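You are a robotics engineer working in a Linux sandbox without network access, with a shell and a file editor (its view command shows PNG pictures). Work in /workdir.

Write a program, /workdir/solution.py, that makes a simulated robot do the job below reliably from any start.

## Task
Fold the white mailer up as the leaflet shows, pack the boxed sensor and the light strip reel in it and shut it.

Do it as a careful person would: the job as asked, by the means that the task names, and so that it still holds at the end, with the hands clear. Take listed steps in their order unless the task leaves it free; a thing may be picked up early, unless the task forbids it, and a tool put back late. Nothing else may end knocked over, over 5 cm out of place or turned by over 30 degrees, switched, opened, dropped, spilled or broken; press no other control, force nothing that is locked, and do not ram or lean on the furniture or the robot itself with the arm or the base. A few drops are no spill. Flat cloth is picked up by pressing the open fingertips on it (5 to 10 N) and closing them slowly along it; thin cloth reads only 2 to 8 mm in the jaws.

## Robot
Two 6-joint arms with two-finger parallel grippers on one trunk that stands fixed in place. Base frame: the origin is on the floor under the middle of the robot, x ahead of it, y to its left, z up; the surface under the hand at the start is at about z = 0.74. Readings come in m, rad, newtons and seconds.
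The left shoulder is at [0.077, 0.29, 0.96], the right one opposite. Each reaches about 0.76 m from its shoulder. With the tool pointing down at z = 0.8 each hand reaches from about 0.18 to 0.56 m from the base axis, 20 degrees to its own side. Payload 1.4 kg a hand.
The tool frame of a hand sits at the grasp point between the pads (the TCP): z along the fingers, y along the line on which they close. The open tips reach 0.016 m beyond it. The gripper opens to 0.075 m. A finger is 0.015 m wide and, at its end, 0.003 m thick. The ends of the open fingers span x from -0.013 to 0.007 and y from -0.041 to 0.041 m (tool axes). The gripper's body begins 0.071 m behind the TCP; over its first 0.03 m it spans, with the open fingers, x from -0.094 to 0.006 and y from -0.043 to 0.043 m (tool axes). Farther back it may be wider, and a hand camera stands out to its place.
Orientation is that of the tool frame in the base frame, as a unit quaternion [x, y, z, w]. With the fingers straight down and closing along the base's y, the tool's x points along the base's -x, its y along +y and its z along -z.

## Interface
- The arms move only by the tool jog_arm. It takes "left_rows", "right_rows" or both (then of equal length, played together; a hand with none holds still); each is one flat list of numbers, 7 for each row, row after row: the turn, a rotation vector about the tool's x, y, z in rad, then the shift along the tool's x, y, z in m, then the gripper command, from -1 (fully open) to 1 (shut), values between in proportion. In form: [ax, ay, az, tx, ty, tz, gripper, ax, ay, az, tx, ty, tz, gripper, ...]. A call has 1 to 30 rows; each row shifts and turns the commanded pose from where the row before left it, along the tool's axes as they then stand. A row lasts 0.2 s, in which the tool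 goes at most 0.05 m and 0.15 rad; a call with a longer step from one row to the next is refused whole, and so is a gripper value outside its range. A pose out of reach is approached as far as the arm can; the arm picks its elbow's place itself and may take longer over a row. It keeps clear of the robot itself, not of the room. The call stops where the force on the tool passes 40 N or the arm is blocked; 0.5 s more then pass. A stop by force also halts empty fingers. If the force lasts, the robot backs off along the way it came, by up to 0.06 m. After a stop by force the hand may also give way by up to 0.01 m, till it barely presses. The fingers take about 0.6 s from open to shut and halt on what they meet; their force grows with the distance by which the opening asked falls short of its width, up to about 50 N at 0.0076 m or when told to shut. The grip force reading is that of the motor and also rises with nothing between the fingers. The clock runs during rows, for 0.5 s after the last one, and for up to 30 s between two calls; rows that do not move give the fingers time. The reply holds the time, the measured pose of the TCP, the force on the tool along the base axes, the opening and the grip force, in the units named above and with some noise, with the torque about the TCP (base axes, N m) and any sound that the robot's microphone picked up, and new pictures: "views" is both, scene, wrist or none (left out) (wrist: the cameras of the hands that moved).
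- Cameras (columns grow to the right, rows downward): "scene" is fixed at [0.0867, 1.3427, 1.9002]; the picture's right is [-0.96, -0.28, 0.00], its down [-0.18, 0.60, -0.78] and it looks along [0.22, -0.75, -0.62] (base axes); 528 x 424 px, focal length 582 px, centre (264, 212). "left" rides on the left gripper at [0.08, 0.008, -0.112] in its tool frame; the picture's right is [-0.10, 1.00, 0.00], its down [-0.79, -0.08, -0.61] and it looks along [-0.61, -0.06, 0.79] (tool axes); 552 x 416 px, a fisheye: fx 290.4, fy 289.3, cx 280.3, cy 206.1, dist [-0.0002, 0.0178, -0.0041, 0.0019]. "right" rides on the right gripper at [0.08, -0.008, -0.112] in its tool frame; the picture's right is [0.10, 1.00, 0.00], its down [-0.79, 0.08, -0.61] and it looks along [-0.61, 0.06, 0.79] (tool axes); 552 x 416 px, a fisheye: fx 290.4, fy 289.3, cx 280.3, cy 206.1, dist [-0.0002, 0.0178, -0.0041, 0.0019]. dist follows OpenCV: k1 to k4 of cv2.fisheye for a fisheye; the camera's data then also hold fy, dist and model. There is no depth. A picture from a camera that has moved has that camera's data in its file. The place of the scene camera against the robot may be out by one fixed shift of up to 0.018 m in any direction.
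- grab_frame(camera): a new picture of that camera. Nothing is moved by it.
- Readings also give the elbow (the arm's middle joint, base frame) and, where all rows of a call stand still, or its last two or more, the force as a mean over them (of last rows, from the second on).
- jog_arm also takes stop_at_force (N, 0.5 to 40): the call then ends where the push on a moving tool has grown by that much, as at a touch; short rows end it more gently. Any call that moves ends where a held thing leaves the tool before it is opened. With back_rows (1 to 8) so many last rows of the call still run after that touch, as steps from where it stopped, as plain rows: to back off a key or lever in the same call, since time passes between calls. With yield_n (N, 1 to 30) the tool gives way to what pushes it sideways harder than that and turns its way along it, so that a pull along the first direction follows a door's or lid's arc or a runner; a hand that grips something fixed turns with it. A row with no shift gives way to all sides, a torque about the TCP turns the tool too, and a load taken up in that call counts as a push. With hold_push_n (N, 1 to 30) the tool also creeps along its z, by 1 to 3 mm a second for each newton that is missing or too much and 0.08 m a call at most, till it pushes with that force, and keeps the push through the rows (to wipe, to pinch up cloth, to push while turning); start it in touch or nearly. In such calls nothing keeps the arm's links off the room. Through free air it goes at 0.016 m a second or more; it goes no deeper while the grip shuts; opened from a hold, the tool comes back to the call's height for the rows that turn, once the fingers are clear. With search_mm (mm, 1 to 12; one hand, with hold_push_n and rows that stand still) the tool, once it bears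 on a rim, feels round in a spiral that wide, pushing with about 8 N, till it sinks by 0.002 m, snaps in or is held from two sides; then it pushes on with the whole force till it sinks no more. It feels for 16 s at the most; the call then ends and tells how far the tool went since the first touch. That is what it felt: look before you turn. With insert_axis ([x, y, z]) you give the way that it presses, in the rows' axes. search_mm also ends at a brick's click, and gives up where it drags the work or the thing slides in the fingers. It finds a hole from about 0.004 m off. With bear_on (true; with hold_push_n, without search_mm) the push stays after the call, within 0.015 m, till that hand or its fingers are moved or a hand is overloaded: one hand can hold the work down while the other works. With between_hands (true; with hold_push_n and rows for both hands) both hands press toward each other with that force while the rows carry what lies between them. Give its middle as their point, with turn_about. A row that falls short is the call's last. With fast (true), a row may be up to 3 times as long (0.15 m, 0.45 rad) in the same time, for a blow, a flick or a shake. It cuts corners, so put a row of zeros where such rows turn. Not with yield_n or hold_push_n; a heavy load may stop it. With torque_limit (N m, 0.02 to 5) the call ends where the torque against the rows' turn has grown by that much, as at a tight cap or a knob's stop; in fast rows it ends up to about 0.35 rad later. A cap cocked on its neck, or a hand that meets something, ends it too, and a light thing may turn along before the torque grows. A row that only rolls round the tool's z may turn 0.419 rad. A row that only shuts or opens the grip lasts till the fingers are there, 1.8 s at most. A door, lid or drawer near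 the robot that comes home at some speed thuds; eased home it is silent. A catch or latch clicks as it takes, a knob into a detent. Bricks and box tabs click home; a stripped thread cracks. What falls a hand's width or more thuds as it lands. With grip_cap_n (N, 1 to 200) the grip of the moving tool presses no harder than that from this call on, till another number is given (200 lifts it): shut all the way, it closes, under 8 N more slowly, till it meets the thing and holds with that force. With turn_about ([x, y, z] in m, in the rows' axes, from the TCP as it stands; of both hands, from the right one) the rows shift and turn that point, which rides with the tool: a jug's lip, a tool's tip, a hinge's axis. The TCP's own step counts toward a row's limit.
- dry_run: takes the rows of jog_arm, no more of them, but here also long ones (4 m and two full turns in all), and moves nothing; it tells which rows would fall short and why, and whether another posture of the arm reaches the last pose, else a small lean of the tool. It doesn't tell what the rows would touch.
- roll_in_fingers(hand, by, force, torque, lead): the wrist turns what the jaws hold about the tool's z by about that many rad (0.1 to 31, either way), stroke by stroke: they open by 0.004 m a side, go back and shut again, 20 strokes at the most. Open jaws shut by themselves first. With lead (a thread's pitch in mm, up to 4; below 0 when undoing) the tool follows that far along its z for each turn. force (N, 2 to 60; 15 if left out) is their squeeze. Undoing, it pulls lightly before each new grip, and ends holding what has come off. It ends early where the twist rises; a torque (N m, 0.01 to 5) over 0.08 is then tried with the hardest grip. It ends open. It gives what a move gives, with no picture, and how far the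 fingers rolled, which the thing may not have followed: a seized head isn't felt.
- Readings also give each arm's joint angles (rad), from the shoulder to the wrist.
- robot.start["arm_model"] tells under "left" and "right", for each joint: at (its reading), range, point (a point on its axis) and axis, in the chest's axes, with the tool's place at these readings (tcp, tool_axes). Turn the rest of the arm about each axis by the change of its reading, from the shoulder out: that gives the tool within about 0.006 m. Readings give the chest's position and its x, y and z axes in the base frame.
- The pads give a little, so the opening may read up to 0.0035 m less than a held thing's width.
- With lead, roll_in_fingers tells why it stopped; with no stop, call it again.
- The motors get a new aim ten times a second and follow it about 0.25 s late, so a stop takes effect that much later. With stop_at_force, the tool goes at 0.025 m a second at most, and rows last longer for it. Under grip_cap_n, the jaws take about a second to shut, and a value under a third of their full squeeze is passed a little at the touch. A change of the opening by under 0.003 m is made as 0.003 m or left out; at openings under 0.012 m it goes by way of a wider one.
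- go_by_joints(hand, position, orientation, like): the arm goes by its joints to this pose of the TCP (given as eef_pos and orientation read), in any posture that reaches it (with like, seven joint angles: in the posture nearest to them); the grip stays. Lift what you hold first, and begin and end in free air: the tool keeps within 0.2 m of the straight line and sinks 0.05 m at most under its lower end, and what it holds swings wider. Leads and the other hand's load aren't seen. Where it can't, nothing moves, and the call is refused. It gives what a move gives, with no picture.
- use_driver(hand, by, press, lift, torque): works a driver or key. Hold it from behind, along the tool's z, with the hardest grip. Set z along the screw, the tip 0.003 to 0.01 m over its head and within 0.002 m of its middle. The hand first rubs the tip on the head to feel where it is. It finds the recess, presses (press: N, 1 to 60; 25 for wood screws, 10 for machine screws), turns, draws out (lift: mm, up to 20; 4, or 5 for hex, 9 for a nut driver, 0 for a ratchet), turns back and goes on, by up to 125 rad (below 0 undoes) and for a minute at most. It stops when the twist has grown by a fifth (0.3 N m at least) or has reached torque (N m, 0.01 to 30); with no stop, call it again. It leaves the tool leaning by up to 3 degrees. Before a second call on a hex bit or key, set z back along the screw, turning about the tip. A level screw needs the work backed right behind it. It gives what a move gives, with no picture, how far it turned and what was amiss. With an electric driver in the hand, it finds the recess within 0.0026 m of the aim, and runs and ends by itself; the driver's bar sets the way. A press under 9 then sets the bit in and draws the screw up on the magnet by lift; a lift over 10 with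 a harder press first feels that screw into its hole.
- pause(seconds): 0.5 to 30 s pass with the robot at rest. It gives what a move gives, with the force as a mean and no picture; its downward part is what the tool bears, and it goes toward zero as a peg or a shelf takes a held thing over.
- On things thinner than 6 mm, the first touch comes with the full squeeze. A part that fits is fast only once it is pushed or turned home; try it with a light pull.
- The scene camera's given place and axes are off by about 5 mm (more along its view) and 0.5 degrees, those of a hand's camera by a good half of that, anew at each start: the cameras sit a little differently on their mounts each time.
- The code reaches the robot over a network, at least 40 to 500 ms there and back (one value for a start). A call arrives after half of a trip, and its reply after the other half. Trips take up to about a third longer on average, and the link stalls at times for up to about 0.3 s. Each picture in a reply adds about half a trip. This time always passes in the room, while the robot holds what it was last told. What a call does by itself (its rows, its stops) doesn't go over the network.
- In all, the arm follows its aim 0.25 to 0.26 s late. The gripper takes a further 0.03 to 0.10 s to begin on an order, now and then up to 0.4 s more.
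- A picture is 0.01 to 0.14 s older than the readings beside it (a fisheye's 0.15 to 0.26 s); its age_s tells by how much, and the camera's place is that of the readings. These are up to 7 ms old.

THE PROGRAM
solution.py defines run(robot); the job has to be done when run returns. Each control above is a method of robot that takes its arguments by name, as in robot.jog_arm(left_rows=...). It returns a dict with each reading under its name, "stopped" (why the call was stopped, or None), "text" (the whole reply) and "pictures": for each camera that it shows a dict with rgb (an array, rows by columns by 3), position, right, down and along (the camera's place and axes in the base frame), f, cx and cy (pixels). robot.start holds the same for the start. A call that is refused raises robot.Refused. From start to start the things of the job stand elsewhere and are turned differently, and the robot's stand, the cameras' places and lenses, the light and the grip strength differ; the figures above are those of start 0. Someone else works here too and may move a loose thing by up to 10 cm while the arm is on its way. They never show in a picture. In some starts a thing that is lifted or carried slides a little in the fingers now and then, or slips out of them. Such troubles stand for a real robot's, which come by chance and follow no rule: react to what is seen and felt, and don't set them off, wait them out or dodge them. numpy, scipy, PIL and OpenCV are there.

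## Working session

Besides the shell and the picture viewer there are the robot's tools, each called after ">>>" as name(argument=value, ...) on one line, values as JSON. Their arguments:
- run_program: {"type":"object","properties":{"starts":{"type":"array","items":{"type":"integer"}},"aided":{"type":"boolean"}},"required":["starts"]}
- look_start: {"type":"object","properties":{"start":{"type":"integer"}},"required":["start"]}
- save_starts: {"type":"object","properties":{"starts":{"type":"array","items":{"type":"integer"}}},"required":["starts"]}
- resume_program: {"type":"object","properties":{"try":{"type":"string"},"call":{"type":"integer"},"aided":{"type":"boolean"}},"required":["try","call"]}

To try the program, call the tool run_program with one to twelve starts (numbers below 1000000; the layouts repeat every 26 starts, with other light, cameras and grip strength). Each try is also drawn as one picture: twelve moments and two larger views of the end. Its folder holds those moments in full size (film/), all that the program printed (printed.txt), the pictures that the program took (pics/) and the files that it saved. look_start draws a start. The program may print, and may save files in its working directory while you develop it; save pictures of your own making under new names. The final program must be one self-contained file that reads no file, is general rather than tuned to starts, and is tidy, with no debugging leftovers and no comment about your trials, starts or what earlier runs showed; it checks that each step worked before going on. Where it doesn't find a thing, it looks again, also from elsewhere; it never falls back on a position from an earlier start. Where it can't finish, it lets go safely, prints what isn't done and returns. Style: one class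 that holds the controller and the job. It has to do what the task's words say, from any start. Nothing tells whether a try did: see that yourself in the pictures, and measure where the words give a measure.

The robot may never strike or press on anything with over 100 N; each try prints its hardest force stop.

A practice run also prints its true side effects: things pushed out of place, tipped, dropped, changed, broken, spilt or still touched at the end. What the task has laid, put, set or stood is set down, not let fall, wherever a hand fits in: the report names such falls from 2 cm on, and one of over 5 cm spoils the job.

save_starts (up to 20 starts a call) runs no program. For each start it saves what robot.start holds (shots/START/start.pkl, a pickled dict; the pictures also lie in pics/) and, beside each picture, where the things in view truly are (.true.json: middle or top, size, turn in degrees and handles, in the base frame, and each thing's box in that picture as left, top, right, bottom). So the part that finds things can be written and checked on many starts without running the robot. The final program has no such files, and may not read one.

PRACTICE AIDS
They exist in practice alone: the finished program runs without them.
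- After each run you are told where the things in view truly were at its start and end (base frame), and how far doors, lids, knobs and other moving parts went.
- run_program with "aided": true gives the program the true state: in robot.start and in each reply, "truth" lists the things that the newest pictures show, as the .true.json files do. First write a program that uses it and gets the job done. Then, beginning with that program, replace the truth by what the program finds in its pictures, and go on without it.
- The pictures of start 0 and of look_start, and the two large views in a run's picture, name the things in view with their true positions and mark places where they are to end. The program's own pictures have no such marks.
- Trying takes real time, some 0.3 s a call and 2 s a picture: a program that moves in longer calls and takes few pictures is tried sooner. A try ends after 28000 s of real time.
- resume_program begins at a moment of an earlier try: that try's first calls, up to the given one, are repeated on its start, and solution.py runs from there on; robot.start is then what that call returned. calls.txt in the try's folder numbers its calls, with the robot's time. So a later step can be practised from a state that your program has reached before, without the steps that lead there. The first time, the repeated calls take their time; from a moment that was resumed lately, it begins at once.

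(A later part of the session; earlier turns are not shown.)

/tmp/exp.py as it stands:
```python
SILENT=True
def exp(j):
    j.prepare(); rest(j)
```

```bash
cd /workdir; for s in 27 30 34; do echo "--- $s"; sed -n '/CK fold_side(-1)/,$p' runs/093_start$s/log.txt | grep -v "land\|hover\|peak\|drag\|expected\|Llook  |\|Rlook  |\|  gap" | cut -c1-110 | sed 's/  */ /g' | head -${N:-34}; done
```

```text
--- 27
== CK fold_side(-1) 318 515.3
 #52 Rlook B=85 Lbe=89 | 409 0 1.9 d [5 3] 0.1
 back 86.28 38.0
 #53 Rlook B=89 | 409 -0 1.9 d [5 3] 0.1
 back 90.45 41.33
 #55 peek B=87 Lbe=92 Rbe=89 Ro=83 | 409 0 1.9 d [2 7] 0.1
== CK roll_side(-1) 359 573.5
 !! 368 ['stopped in row 2 (right hand): the held thing left the tool; the commanded pose is now the measure
 !! 370 ['stopped in row 1 (right hand): the held thing left the tool; the commanded pose is now the measure
 squeezed 9.4 [ 1.2 -90. 27.3] [ 90.5 55.6 123.5 90. 90. 87.4]
 leant 9.0 [ -5.7 -89.6 26. ] [ 90.4 58.6 120.9 89.9 89.9 87.5]
 open 25.9 [ -7.9 -85.4 29.5] [ 89.4 44.9 117.2 89.5 89.5 87.5]
 #58 Rlook Rbe=85 Ro=51 Rt=31(44)! Ri=80(65)! | 404 4 -0.2 d [2 1] 0.2
== CK roll_side(-1) 387 613.4
 !! 395 ['stopped in row 1 (right hand): the held thing left the tool; the commanded pose is now the measure
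 !! 399 ['stopped in row 1 (right hand): the held thing left the tool; the commanded pose is now the measure
 squeezed 8.6 [ -2.9 -89.5 23.9] [ 90.5 57.5 122. 89.9 89.9 88. ]
 leant 9.0 [ -5. -89.6 22.5] [ 90.4 58.9 120.6 89.9 89.9 88. ]
 open 26.1 [ -8.4 -85.7 23.2] [ 89.6 47.4 117.5 89.5 89.5 88. ]
 #60 Rlook Rt=33(45)! Ri=80(66)! | 401 5 -1.6 d [2 1] 0.6
== CK roll_side(-1) 416 653.0
 !! 427 ['stopped in row 1 (right hand): the held thing left the tool; the commanded pose is now the measure
 squeezed 8.6 [ -4.6 -89.8 24.3] [ 90.5 57.7 121.8 89.9 89.9 88.3]
 leant 9.1 [ -6.4 -89.7 23.1] [ 90.4 59.5 120.1 90. 90. 88.4]
 open 26.2 [ -9.3 -87.3 22.2] [ 89.8 49.5 117.9 89.5 89.5 88.3]
 #62 Rlook Rt=33(44)! Ri=80(65)! | 399 6 -2.8 d [2 1] 0.8
== CK roll_side(-1) 444 691.2
 !! 455 ['stopped in row 1 (right hand): the held thing left the tool; the commanded pose is now the measure
 squeezed 8.6 [ -0.5 -89.3 25.9] [ 90.5 57.4 122. 89.9 89.9 88.6]
 leant 9.0 [ -2.6 -89.3 24.2] [ 90.4 58.8 120.8 89.9 89.9 88.6]
 open 25.9 [ -9. -87.3 24.5] [ 89.8 49. 118.4 89.5 89.5 88.5]
 #64 Rlook Lbe=96 Rt=33(55)! Ri=80(51)! | 395 7 -4.7 d [2 1] 0.7
 #67 peek | 395 7 -4.7 d [2 1] 0.7
UNFINISHED the tabs of the right side do not click home
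--- 30
== CK fold_side(-1) 375 541.6
 #54 Llook Lw=6 | 412 -3 -1.7 d [-6 3] -0.3
 #57 Rlook B=85 Lbe=87(93)! | 408 -4 1.9 d [-7 0] 0.1
 back 85.76 38.0
 #58 Rlook B=90 Lbe=89(93)! | 406 -6 3.0 d [-7 0] 0.0
 back 90.35 42.0
 #59 Rlook Lbe=89(94)! | 406 -6 3.0 d [-7 0] -0.0
 !! 416 ['stopped in row 2 (right hand): the held thing left the tool; the commanded pose is now the measure
 #60 peek Rfe=89 Rbe=89 Ro=86 | 406 -6 3.0 d [-8 5] 0.0
 #61 Rlook Lbe=90(95)! | 402 -1 4.3 d [-4 1] -1.3
== CK roll_side(-1) 425 604.9
 !! 433 ['stopped in row 2 (right hand): the held thing left the tool; the commanded pose is now the measure
 !! 435 ['stopped in row 2 (right hand): the held thing left the tool; the commanded pose is now the measure
 !! 437 ['stopped in row 1 (right hand): the held thing left the tool; the commanded pose is now the measure
 squeezed 16.6 [ 4.3 -86. 29.7] [90.4 76.4 92.2 90. 90. 88.7]
 rocked 9.6 [ 2. -88.6 33.4] [ 90.4 70.1 110. 90. 90. 88.8]
 leant 8.9 [ -0.7 -89.3 29.1] [ 90.4 69.3 110.7 90. 90. 88.8]
 open 25.9 [ -2.7 -85.5 29.3] [88.7 68.1 95.3 89.4 89.4 88.8]
 #63 Rlook Rfe=86 Rbe=86 Ro=51 Rt=49 Ri=63 | 405 -0 1.2 d [-10 0] -0.2
== CK roll_side(-1) 456 645.5
 !! 466 ['stopped in row 2 (right hand): the held thing left the tool; the commanded pose is now the measure
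 !! 468 ['stopped in row 1 (right hand): the held thing left the tool; the commanded pose is now the measure
 squeezed 8.9 [ 0.9 -88.8 27.3] [ 90.4 76.4 103.8 90. 90. 89.3]
 leant 8.9 [ -3.4 -88.7 27.2] [ 90.4 76.6 103.7 89.9 90. 89.8]
 open 25.9 [-10.7 -88.2 28.2] [ 89.7 76.2 103. 89.5 89.5 89.3]
 #65 Rlook Lbe=94 Rfe=90 Rbe=90 Ro=90 Rt=76(82)! Ri=103(98)! | 402 -0 -0.3 d [-10 0] -0.7
 !! 489 ['heard: click, click']
 pressed [-10.2 -87.9 63.5] [90.4 94.1 86.3 90. 90. 89.4]
 #67 Rlook Rfe=90(84)! Rt=93(82)! Ri=86(98)! | 400 -1 0.1 d [-8 1] -1.1
== CK fold_side(1) 497 692.4
 #70 peek B=87 Lfe=89 Lbe=89 Lo=84 | 408 -2 -0.0 d [-7 -1] -1.0
== CK roll_side(1) 529 734.0
 !! 538 ['stopped in row 2 (left hand): the held thing left the tool; the commanded pose is now the measured
 squeezed 9.2 [ 1.2 89.1 26.8] [ 90.5 55.4 123.7 90. 90. 87.1]
--- 34
== CK fold_side(-1) 352 589.6
 #54 Rlook B=86 Lbe=90 | 407 3 1.8 d [4 8] 1.2
 back 86.89 38.0
 #56 peek Rfe=89 Rbe=89 Ro=84 | 407 3 1.8 d [ 2 11] -0.8
== CK roll_side(-1) 393 651.4
 !! 402 ['stopped in row 2 (right hand): the held thing left the tool; the commanded pose is now the measure
 !! 403 ['stopped in row 1 (right hand): the held thing left the tool; the commanded pose is now the measure
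 !! 405 ['stopped in row 1 (right hand): the held thing left the tool; the commanded pose is now the measure
 squeezed 20.7 [ 3.5 -85.1 29.3] [90.4 88.3 74.6 90. 90.2 87.3]
 rocked 9.9 [ -2.5 -87.5 33.3] [ 90.4 72.6 107.5 90. 90. 88. ]
 leant 9.0 [ -5.3 -87.9 30.5] [ 90.4 71.6 108.5 90. 89.9 87.6]
 open 26.1 [ -7. -89.6 31.2] [ 89.9 69.5 109.2 89.5 89.5 87.4]
 #59 Rlook Lbe=93 Ro=90 Rt=70(82)! Ri=109(98)! | 408 5 -0.5 d [1 8] 1.5
 pressed [-14. -90.5 62.6] [ 89.8 70. 108.2 89.5 89.5 87.6]
== CK roll_side(-1) 432 708.6
 squeezed 8.7 [ -1.3 -87.8 25.9] [ 90.3 69.3 110.7 89.9 89.8 88.2]
 leant 9.3 [ -3.5 -87.7 24.2] [ 90.4 70.7 109.4 89.9 89.9 88.3]
 !! 453 ["right hand out of reach, approached as far as the arm can: row 1 (row 1: the arm can't take that p
 open 26.1 [ -1. -87.5 26.3] [ 89.9 69.5 109.1 89.5 89.5 88.2]
 #61 Rlook Rt=70(84)! Ri=109(100)! | 407 5 -1.0 d [0 9] 1.0
 pressed [-18.7 -94. 55.7] [ 90. 69.5 108.6 89.6 89.6 88.4]
== CK roll_side(-1) 468 762.0
 !! 479 ['stopped in row 1 (right hand): the held thing left the tool; the commanded pose is now the measure
 squeezed 9.0 [ -5.7 -89.2 23.3] [ 90.4 68.8 111.2 89.9 89.9 89.1]
 leant 9.6 [ -5.9 -89.2 21.3] [ 90.4 70.1 109.9 90. 90. 89.1]
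 !! 490 ["right hand out of reach, approached as far as the arm can: row 1 (row 1: the arm can't take that p
 open 25.5 [ -3.1 -90.2 23.8] [ 89.9 69.5 109.2 89.5 89.5 89.2]
 #63 Rlook B=89 Rt=69(82)! Ri=109(98)! | 403 4 -1.2 d [1 9] 1.2
 pressed [-21.6 -95.1 54.6] [ 90.4 68.9 109.3 90. 90. 89.4]
== CK roll_side(-1) 505 817.0
 !! 515 ['stopped in row 2 (right hand): the held thing left the tool; the commanded pose is now the measure
 squeezed 9.3 [ -6.2 -89.7 24.2] [ 90.4 68.8 111.2 89.9 90. 89.8]
 leant 9.9 [ -8.4 -89.1 22.4] [ 90.4 70.2 109.8 90. 90. 89.9]
 !! 527 ["right hand out of reach, approached as far as the arm can: row 1 (row 1: the arm can't take that p
```

```bash
cd /workdir; ls; wc -l src/*; cat dev/mk.sh; ls runs | tail -15
```

```text
ck
dev
old
pics
runs
shots
solution.py
src
start0
   235 src/a_head.py
   462 src/b_core.py
   338 src/c_job.py
   387 src/d_fold.py
   126 src/e_lid.py
   198 src/f_pack.py
    46 src/g_run.py
    98 src/z_dev.py
  1890 total
#!/bin/bash
cd /workdir; cat - > /tmp/exp.py; cat src/a_head.py src/b_core.py src/c_job.py src/d_fold.py src/e_lid.py src/f_pack.py src/g_run.py src/z_dev.py /tmp/exp.py > solution.py; [ "$1" = - ] || python3 dev/mock.py "$@"
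086_start1
087_start1
088_start1
089_start1
090_start1
091_start1
092_start15
093_start27
093_start30
093_start34
093_start36
093_start41
093_start44
093_start48
093_start50
```

```bash
cd /workdir; cat src/d_fold*
```

```text
    # ---------------------------------------------------------------- the front and back walls

    def ear_path(self, angles, push=7.0):
        """Places, tool axes and forces with which the right jaws, holding the front ear, swing the front wall."""
        path = []
        for angle in angles:
            ear, slant = np.interp(angle, [0, 50], [45, 30]), np.interp(angle, [0, 20, 60], [10, 20, 45])
            place = self.on_card(("front ear", -1), (-95, -104, -1.5), {"front": angle, ("front ear", -1): ear})[0]
            path.append((place, about(Y, angle) @ tool(0, slant, ear - 90), push * about(Y, angle) @ Z))
        return zip(*path)

    def start_front(self):
        """Lifts the front wall by its ear, so that its edge stays off the table."""
        self.shovel(-1, -95, 141.5, 90, 10, 25)
        self.point[-1] = TIP - 1.5 * Y
        self.set_jaws(-1, 0, 30, 4)
        self.note("gap", self.gap(-1), self.where(-1))
        self.follow(-1, *self.ear_path([8, 18, 30, 44, 56, 66]))
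        self.note("peak", self.where(-1), peek=1)
        self.follow(-1, *self.ear_path([50, 34], push=1))
        self.assume("front", 28)
        self.assume(("front ear", -1), 20)
        self.set_jaws(-1, 16, rest=1)
        self.back_out(-1, 55, 25)

    def front_path(self, angles, push=None):
        """Places, tool axes and forces with which the shut right fingers swing the front wall.

        Up to half way they push on its free edge, which friction then carries up; farther on they push on its face.
        """
        path = []
        for angle in angles:
            axes = about(Y, -np.interp(angle, [40, 90, 140], [17, 5, -8])) @ tool(90, 28)
            edge, card = self.on_card("front", (-119, -55, -1.5), {"front": angle})
            face = self.on_card("front", (-106, -55, -5), {"front": angle})[0]
            depth = min(14, (edge[2] - 3) / -axes[2, 2])
            share, force = np.interp(angle, [75, 95], [0, 1]), push or np.interp(angle, [120, 145, 162], [4.5, 10, 20])
            along = np.interp(angle, [20, 45, 70], [5.5, 3.5, 0]) * card[:, 0]
            path.append(((1 - share) * (edge + axes @ [0, 3.5 + depth / 7, depth]) + share * face, axes, force * card[:, 2] + along))
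        return zip(*path)

    def crease_front(self):
        """Folds the front wall nearly onto the floor, from where it springs back to upright."""
        start = self.angle("front")
        angles = [start] + [angle for angle in (18, 25, 34, 46, 60, 74, 88, 104, 120, 134, 144, 152, 158, 162) if angle > start + 3]
        places, axes, forces = self.front_path(angles)
        self.point[-1] = lowest_edge(axes[0])
        self.settle(-1, [places[0] + [-8, 0, 50], places[0] - 8 * X], axes[0], 0, tolerance=2)
        self.move(-1, places[0], force=3 * X, stride=3, rest=0)
        self.follow(-1, places[1:], axes[1:], forces[1:], stride=6)
        self.robot.pause(seconds=2)
        self.note("peak", self.where(-1), peek=1)
        self.follow(-1, *self.front_path([150, 128, 104, 80], push=1))
        self.assume("front", 90)
        for s in HAND:
            self.assume(("front ear", s), -36, 12)
        self.move(-1, [self.where(-1) + [-10, 0, 50], (-60, -45, 130)], force=(0, 0, 0))

    def fold_front(self):
        for _ in self.until_bent("front", 80):
            started = self.angle("front") > 14
            if not started:
                self.align(self.bench(112), FLAT_GRIPS)
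                self.hover({1: self.aside(1)})
                self.start_fold(("front ear", -1))
            self.hover({1: ((20, 55, 85), tool(0, 8, 30), 0), -1: ((-95, -170, 90), tool(0, 10, -45), 25)})
            self.see(1)
            self.pin(1, 20, 25, tool(0, 8, 30), 28)
            if not started:
                self.start_front()
            self.hover({-1: ((-120, -100, 110), tool(60, 25), 0)})
            self.see(-1, {"front": (0, 110), ("front ear", -1): (-55, 45)})
            if self.angle("front") > 14:
                self.crease_front()
                self.see(-1, {"front": (0, 110)})
            self.let_go(1)

    def wing_path(self, angles, push=2.2):
        """Places, tool axes and forces with which the left jaws, as a fork round a wing of the lid, swing the back wall."""
        path = []
        for angle in angles:
            wing = np.interp(angle, [0, 10, 20, 40, 60, 80, 100, 130, 150], [45, 35, 25, 20, 15, 5, 0, -10, -16])
            slant = np.interp(angle, [0, 10, 20, 40, 60, 80, 140], [-25, -20, -10, 5, 15, 35, 45])
            place = self.on_card(("wing", 1), (185, 96, -1.5), {"back": angle, "lid": 0, ("wing", 1): wing})[0]
            path.append((place, about(Y, -angle) @ tool(0, -slant, 90 - wing), push * about(Y, -angle) @ Z))
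        return zip(*path)

    def start_back(self):
        """Lifts the back wall half way while the right hand holds the floor down, and keeps the wing in the left jaws."""
        self.start_fold(("wing", 1))
        self.hover({1: ((185, 170, 90), tool(0, 25, 45), 0), -1: ((-10, -20, 110), tool(0, 18), 75)})
        self.see(-1)
        self.press(-1, -10, -10, tool(0, 18), 20)
        self.shovel(1, 185, 136, 82, 25, 25)
        self.follow(1, *self.wing_path([3, 10, 20, 34, 50, 68, 84]))
        self.follow(1, *self.wing_path([66, 48], push=0.5))
        self.assume("back", 46)
        self.let_go(-1)

    def fork_wing(self):
        """Puts the left jaws round the wing of a back wall that is partly up."""
        (place,), (axes,), _ = self.wing_path([self.angle("back")])
        gap = np.interp(self.angle("back"), [15, 40], [40, 66])
        self.hover({1: (place + [0, 110, 30], axes, gap)})
        self.settle(1, [place - 60 * axes[:, 2], place], tolerance=3)
        self.set_jaws(1, 9)

    def fold_back(self):
        """Folds the back wall far over, from where it springs back to nearly upright."""
        for _ in self.until_bent("back", 60):
            self.start_back() if self.angle("back") < 15 else self.fork_wing()
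            self.hover({-1: ((0, -150, 75), tool(0, 10, -35), 0)})
            self.look(-1)
            self.pin(-1, 0, -149, tool(0, 10, -35), 28)
            self.follow(1, *self.wing_path([a for a in (48, 68, 88, 106, 122, 134, 143, 149) if a > self.angle("back") + 8]))
            self.note("peak", peek=-1)
            self.robot.pause(seconds=3)
            self.follow(1, *self.wing_path([130, 105, 80], push=0.7))
            self.assume("back", 76)
            self.assume(("wing", 1), 7)
            self.back_out(1, 65, 30)
            self.let_go(-1)
            self.hover({s: ((-15, s * 200, 140), tool(0, 12, s * 30), 0) for s in HAND})
            self.see(1, {"back": (0, 110), ("wing", 1): (-30, 50)})

    # ---------------------------------------------------------------- the ears

    def back_ear_path(self, s, angles, push=2.5):
        """Places, tool axes and forces with which shut fingers swing a back ear in."""
        path = []
        for angle in angles:
            share = np.clip(angle / 135, 0, 1)
            place, card = self.on_card(("back ear", s), (71, s * 130, -7), {("back ear", s): angle})
            path.append((place, tool(s * 15 * share, 38 * share, s * (43 - 15 * share)), push * card[:, 2]))
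        return zip(*path)

    def fold_back_ear(self, s):
        start = self.angle(("back ear", s))
        places, axes, forces = self.back_ear_path(s, [start] + [a for a in (20, 42, 64, 86, 106, 124, 140, 152) if a > start + 8])
        clear = places[0] - 12 * unit(forces[0])
        self.hover({s: (clear - 70 * axes[0][:, 2] + 30 * Z, axes[0], 0)})
        self.settle(s, [clear - 30 * axes[0][:, 2], clear], tolerance=2)
        self.follow(s, places[1:], axes[1:], forces[1:])
        self.note("peak", peek=s)
        self.follow(s, *self.back_ear_path(s, [125, 98, 70], push=0.5))
        self.assume(("back ear", s), 76)
        self.assume("back", self.angle("back"))
        self.back_out(s, 90)

    def front_ear_path(self, s, angles, wall=None):
        """Places and tool axes of jaws that hold a front ear from above."""
        path = []
        for angle in angles:
            place, card = self.on_card(("front ear", s), (-93, s * 124, 0), {("front ear", s): angle, "front": wall or self.angle("front")})
            path.append((place, card @ np.c_[-s * Y, -s * Z, X]))
        return zip(*path)

    def fold_front_ear(self, s):
        """The rear finger gets behind a front ear and sweeps it into the jaws, which turn it in."""
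        start = max(self.angle(("front ear", s)), 22)
        (behind, place), (_, axes) = self.front_ear_path(s, [self.angle(("front ear", s)) - 24, start])
        behind -= s * 30 * axes[:, 1]
        self.hover({s: (behind - 70 * axes[:, 2], axes, 60)})
        self.settle(s, behind, tolerance=2.5)
        self.move(s, place, jaws=12, stride=8, rest=0)
        self.set_jaws(s, 0, 20, 4)
        self.note("gap", self.gap(s))
        self.touched = True
        if self.gap(s) > 0.4:
            self.move(s, *self.front_ear_path(s, [a for a in range(30, 160, 18) if a > start], 87), swing=0.14, rest=4)
            self.note("peak", peek=-s)
            self.move(s, *self.front_ear_path(s, [135, 115], 87), swing=0.14, rest=0)
            self.move(s, *self.front_ear_path(s, [100, 85], 92), swing=0.14)
            self.assume(("front ear", s), 85)
        self.set_jaws(s, 30)
        self.move(s, self.where(s) + 60 * Z)

    def fold_ears(self, s):
        """Turns in both ears of one side while the other hand holds the blank down."""
        back, front = ("back ear", s), ("front ear", s)
        if self.angle(back) > 62 and self.angle(front) > 70:
            return
        self.hover({hand: ((-15, hand * 200, 140), tool(0, 12, hand * 30), 0) for hand in HAND})
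        self.see(-s)
        self.pin(-s, -15, -s * 149, tool(0, 12, -s * 32), 26)
        self.see(s, {front: (-55, 100)})
        for _ in self.until_bent(back, 62):
            self.fold_back_ear(s)
            self.see(s, {"back": (40, 100), back: (-10, 110)})
        for _ in self.until_bent(front, 70):
            self.fold_front_ear(s)
            self.see(s, {"front": (65, 105), front: (-55, 110)})
        self.let_go(-s)

    # ---------------------------------------------------------------- the side walls

    def hold_by_ear(self, s):
        """Takes a back ear, stands the back wall upright by it, and presses it onto the floor.

        An ear on a wall that leans back is too high for the side wall to be rolled over it.
        """
        def place(wall, ear):
            return self.on_card(("back ear", s), (88, s * 127, 0), {"back": wall, ("back ear", s): ear})[0]

        for _ in range(3):
            self.hover({s: ((-20, s * 90, 140), tool(0, 22), 34)})
            self.see(s)
            wall, tilt = self.angle("back"), 38
            start, axes = place(wall, self.angle(("back ear", s))), tool(0, np.clip(tilt + wall - 87, 5, tilt))
            self.settle(s, [start - 70 * axes[:, 2], start], axes, tolerance=2.5)
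            self.set_jaws(s, 0, 35, 5)
            self.note("gap", self.gap(s))
            if self.gap(s) > 0.4:
                self.move(s, [place(89, 88)] * 2, tool(0, tilt, -s * 3), [-X - 2 * Z, -10 * Z], stride=8)
                self.assume(("back ear", s), 92, 6)
                for _ in range(3):
                    self.assume("back", 88, 5)
                    self.see(-s)
                    self.note("back", self.angle("back"), tilt)
                    if abs(self.angle("back") - 88.5) < 2:
                        break
                    tilt += np.clip(1.5 * (88.5 - self.angle("back")), -4, 4)
                    self.move(s, place(89, 88), tool(0, tilt, -s * 3))
                return
            self.release(s)
        raise Unfinished("the mailer could not be held by its ear")

    def hold_by_wall(self, s, x, z, tilt, goal):
        """Takes a finished side wall from above, slides the tray to a pose, and holds it down there."""
        axes, place = tool(0, tilt), np.array([x, s * 90, z])
        for _ in range(3):
            self.hover({s: (place + [-15, s * 10, 70], axes, 36)})
            self.see(s)
            self.settle(s, [place + [-8, 0, 45], place], tolerance=2)
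            self.set_jaws(s, 0, 45, 5)
            self.note("gap", self.gap(s))
            if 5 < self.gap(s) < 14:
                place = self.where(s)
                if self.off(goal) > 1:
                    self.forget(POSE, goal, [4, 4, 0.04])
                self.move(s, [place] * 2, axes, [0 * Z, -10 * Z], stride=8, swing=0.05)
                return
            self.release(s)
        raise Unfinished("the mailer could not be held by its wall")

    def release(self, s):
        """Lets go of the ear or wall that a hand holds."""
        self.move(s, self.where(s), force=(0, 0, 0), rest=0)
        self.set_jaws(s, 32)
        self.move(s, self.where(s) + [-20, 0, 70], rest=0)

    def side_path(self, s, angles, push=2.3):
        """Places, tool axes and forces with which the jaws, as a fork round the inner wall, swing the outer wall."""
        path = []
        for angle in angles:
            inner, tilt = np.interp(angle, [0, 40], [45, 10]), np.interp(angle, [14, 74], [15, ROLL_TILT + 3])
            place = self.on_card(("inner", s), (-5, s * 178, -1.5), {("outer", s): angle, ("top", s): 0, ("inner", s): inner})[0]
            path.append((place, tool(0, tilt, s * (90 - angle - inner)), push * about(X, s * angle) @ Z))
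        return zip(*path)

    def start_side(self, s):
        """Lifts the outer wall to upright, from where it springs back half way."""
        self.shovel(s, -5, 221, 164, 15, 45)
        self.follow(s, *self.side_path(s, [5, 14, 26, 42, 58, 74, 88]))
        self.note("peak", peek=-s)
        self.follow(s, *self.side_path(s, [66, 44], push=0.4))
        self.assume(("outer", s), 42)
        self.assume(("inner", s), 19)
        self.back_out(s, 75, 25)

    def roll_path(self, s, steps):
        """Places of the inner fingertip on the inner wall, tool axes, forces and openings.

        A step holds the outer, top and inner angle, the distance from the inner crease, the tool's lean, the force inward
        and downward, and the opening. With no opening given, the other fingertip runs on the outer wall.
        """
        path = []
        for outer, top, inner, along, lean, inward, down, *gap in steps:
            angles = {("outer", s): outer, ("top", s): top, ("inner", s): inner}
            place = self.on_card(("inner", s), (ROLL_X, s * (163 + along), -1.5), angles)[0]
            gap = gap[0] if gap else (94.7 - s * place[1]) / np.cos(np.radians(lean))
            path.append((place, tool(0, ROLL_TILT, s * lean), (0, -s * inward, -down), gap))
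        return zip(*path)

    def approach(self, s, place, axes, gap):
        """Brings a hand from beside a side wall, along its fingers, to a place."""
        self.move(s, [(ROLL_X, s * 250, self.where(s)[2]), place - 50 * axes[:, 2], place], axes, jaws=gap)

    def raise_side(self, s):
        """Pushes the outer wall upright and bends its top over. The top gives only while the finger pushes close to it."""
        places, axes, forces, gaps = self.roll_path(s, [
            (self.angle(("outer", s)) - 14, 0, 20, 14, 68, 0, 0, 0), (56, 2, 22, 13, 66, 2, 0, 0), (72, 2, 22, 12, 60, 2.2, 0, 12),
            (89, 4, 23, 12, 52, 2.5, 0, 23), (90, 10, 30, 11, 48, 5, 3, 23), (90, 24, 38, 11, 46, 7, 8, 23), (90, 45, 40, 10, 44, 8, 12)])
        self.point[s] = TIP
        self.approach(s, places[0], axes[0], 0)
        self.follow(s, places[1:], axes[1:], forces[1:], gaps[1:], finger=-s)

    def prop_side(self, s):
        """Pushes a side that has sprung open upright again, with the other finger over its fold."""
        angles = np.linspace(self.angle(("outer", s)) - 14, 90, 5)
        places = [self.on_card(("outer", s), (ROLL_X, s * 139, -1.5), {("outer", s): angle})[0] for angle in angles]
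        axes = [tool(0, ROLL_TILT, s * lean) for lean in np.linspace(55, 38, 5)]
        self.point[s] = TIP + s * 33 * Y
        self.approach(s, places[0], axes[0], 66)
        self.follow(s, places[1:], axes[1:], (0, -s * 3.5, 0))
        self.follow(s, *self.roll_path(s, [(90, 45, 48, 40, 38, 3, 0), (90, 50, 52, 22, 37, 3, 1), (90, 55, 52, 11, 36, 4, 3)]), finger=-s)

    def roll_side(self, s):
        """Pushes the jaws down over the top of the wall, which folds it. They end low, from where the tabs can be pushed."""
        self.prop_side(s) if self.angle(("top", s)) + self.angle(("inner", s)) > 70 else self.raise_side(s)
        steps = [(65, 42, 10, 35, 6, 14), (85, 42, 10, 26, 5, 13), (98, 45, 11, 20, 4, 11), (98, 50, 16, 15, 3, 7),
                 (96, 55, 26, 10, 3, 4), (95, 60, 36, 4, 2, 3), (94, 63, 47, 0, 1, 2)]
        self.follow(s, *self.roll_path(s, [(90, *step) for step in steps]), finger=-s)

    def squeeze_side(self, s):
        """Squeezes the inner wall against the outer one, rocking it until its tabs are at their slots, and lets go."""
        self.point[s] = TIP
        place = np.array([ROLL_X, s * 89, self.where(s)[2]])
        self.set_jaws(s, 0, 35, 5)
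        self.note("squeezed", self.gap(s), self.where(s), side=s)
        for lean in -6, 8, -6, 8, -6:
            if self.gap(s) < 12:
                break
            self.move(s, place, tool(0, ROLL_TILT, s * lean), (0, 0, 0), swing=0.05, rest=2)
            self.note("rocked", self.gap(s), self.where(s), side=s)
        self.move(s, place, tool(0, ROLL_TILT, -s * 4), -9 * Z, swing=0.05, rest=2)
        self.note("leant", self.gap(s), self.where(s), side=s)
        self.move(s, place, force=-2 * Z)
        self.set_jaws(s, 26, rest=3)
        self.note("open", self.gap(s), self.where(s), side=s)
        self.move(s, [(ROLL_X, s * 90, 25), (ROLL_X, s * 90, 110)], tool(0, ROLL_TILT), (0, 0, 0), rest=2)

    def side_closed(self, s):
        """Looks whether a side that was rolled stands closed or has sprung open."""
        for ear in "front ear", "back ear":
            self.assume((ear, s), 88, 3)
        self.doubt(POSE, [4, 4, 0.04])
        shapes = np.radians([(90, 82, 98), (52, 58, 48), (51, 42, 63)])
        self.refit_from(self.take_view(s), [ANGLE[name, s] for name in ("outer", "top", "inner")], shapes, 0.07)
        self.see(s)
        return self.angle(("outer", s)) > 80

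    def click_side(self, s):
        """Presses the tabs home from the top of the wall."""
        axes = tool(0, ROLL_TILT)
        self.point[s] = lowest_edge(axes)
        self.settle(s, (ROLL_X, s * 88, 75), axes, 0)
        self.move(s, (ROLL_X, s * 88, 68), stride=3, rest=0)
        self.move(s, [(ROLL_X, s * 88, 67)] * 3, force=np.outer([-6, -13, -20], Z), rest=2)
        self.note("pressed", self.where(s), side=s)
        self.let_go(s, 45)

    def lock(self, s):
        """Notes that a side is locked, so that its panels and the walls at its ears move no more."""
        self.locked.add(s)
        for panel in "front", "back", *((name, s) for name in SIDE_PANELS if name != "wing"):
            self.assume(panel, 89.7, 0.3)
            self.loose.discard(ANGLE[panel])

    def fold_side(self, s):
        """Rolls one side over its ears until its tabs click home, while the other hand holds the mailer."""
        outer, inner = ("outer", s), ("inner", s)
        beside = (-5, s * 240, 110), tool(0, 15, s * 45), 25
        if s in self.locked:
            return
        if not self.locked:
            self.align(self.bench(62), SIDE_GRIPS)
        self.hover({s: beside})
        self.hold_by_wall(-s, -12, 35, 32, self.bench(62)) if -s in self.locked else self.hold_by_ear(-s)
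        self.see(s)
        for _ in self.until(lambda: s in self.locked, f"the tabs of the {HAND[s]} side do not click home"):
            for _ in self.until_bent(outer, 25):
                self.start_fold(inner)
                self.hover({s: beside})
                self.start_side(s)
                self.see(s, {outer: (0, 95)})
            self.clicks = 0
            self.roll_side(s)
            self.squeeze_side(s)
            if self.side_closed(s):
                self.click_side(s)
            if self.clicks and self.side_closed(s):
                self.lock(s)
            else:
                self.hover({s: beside})
        self.release(-s)
```

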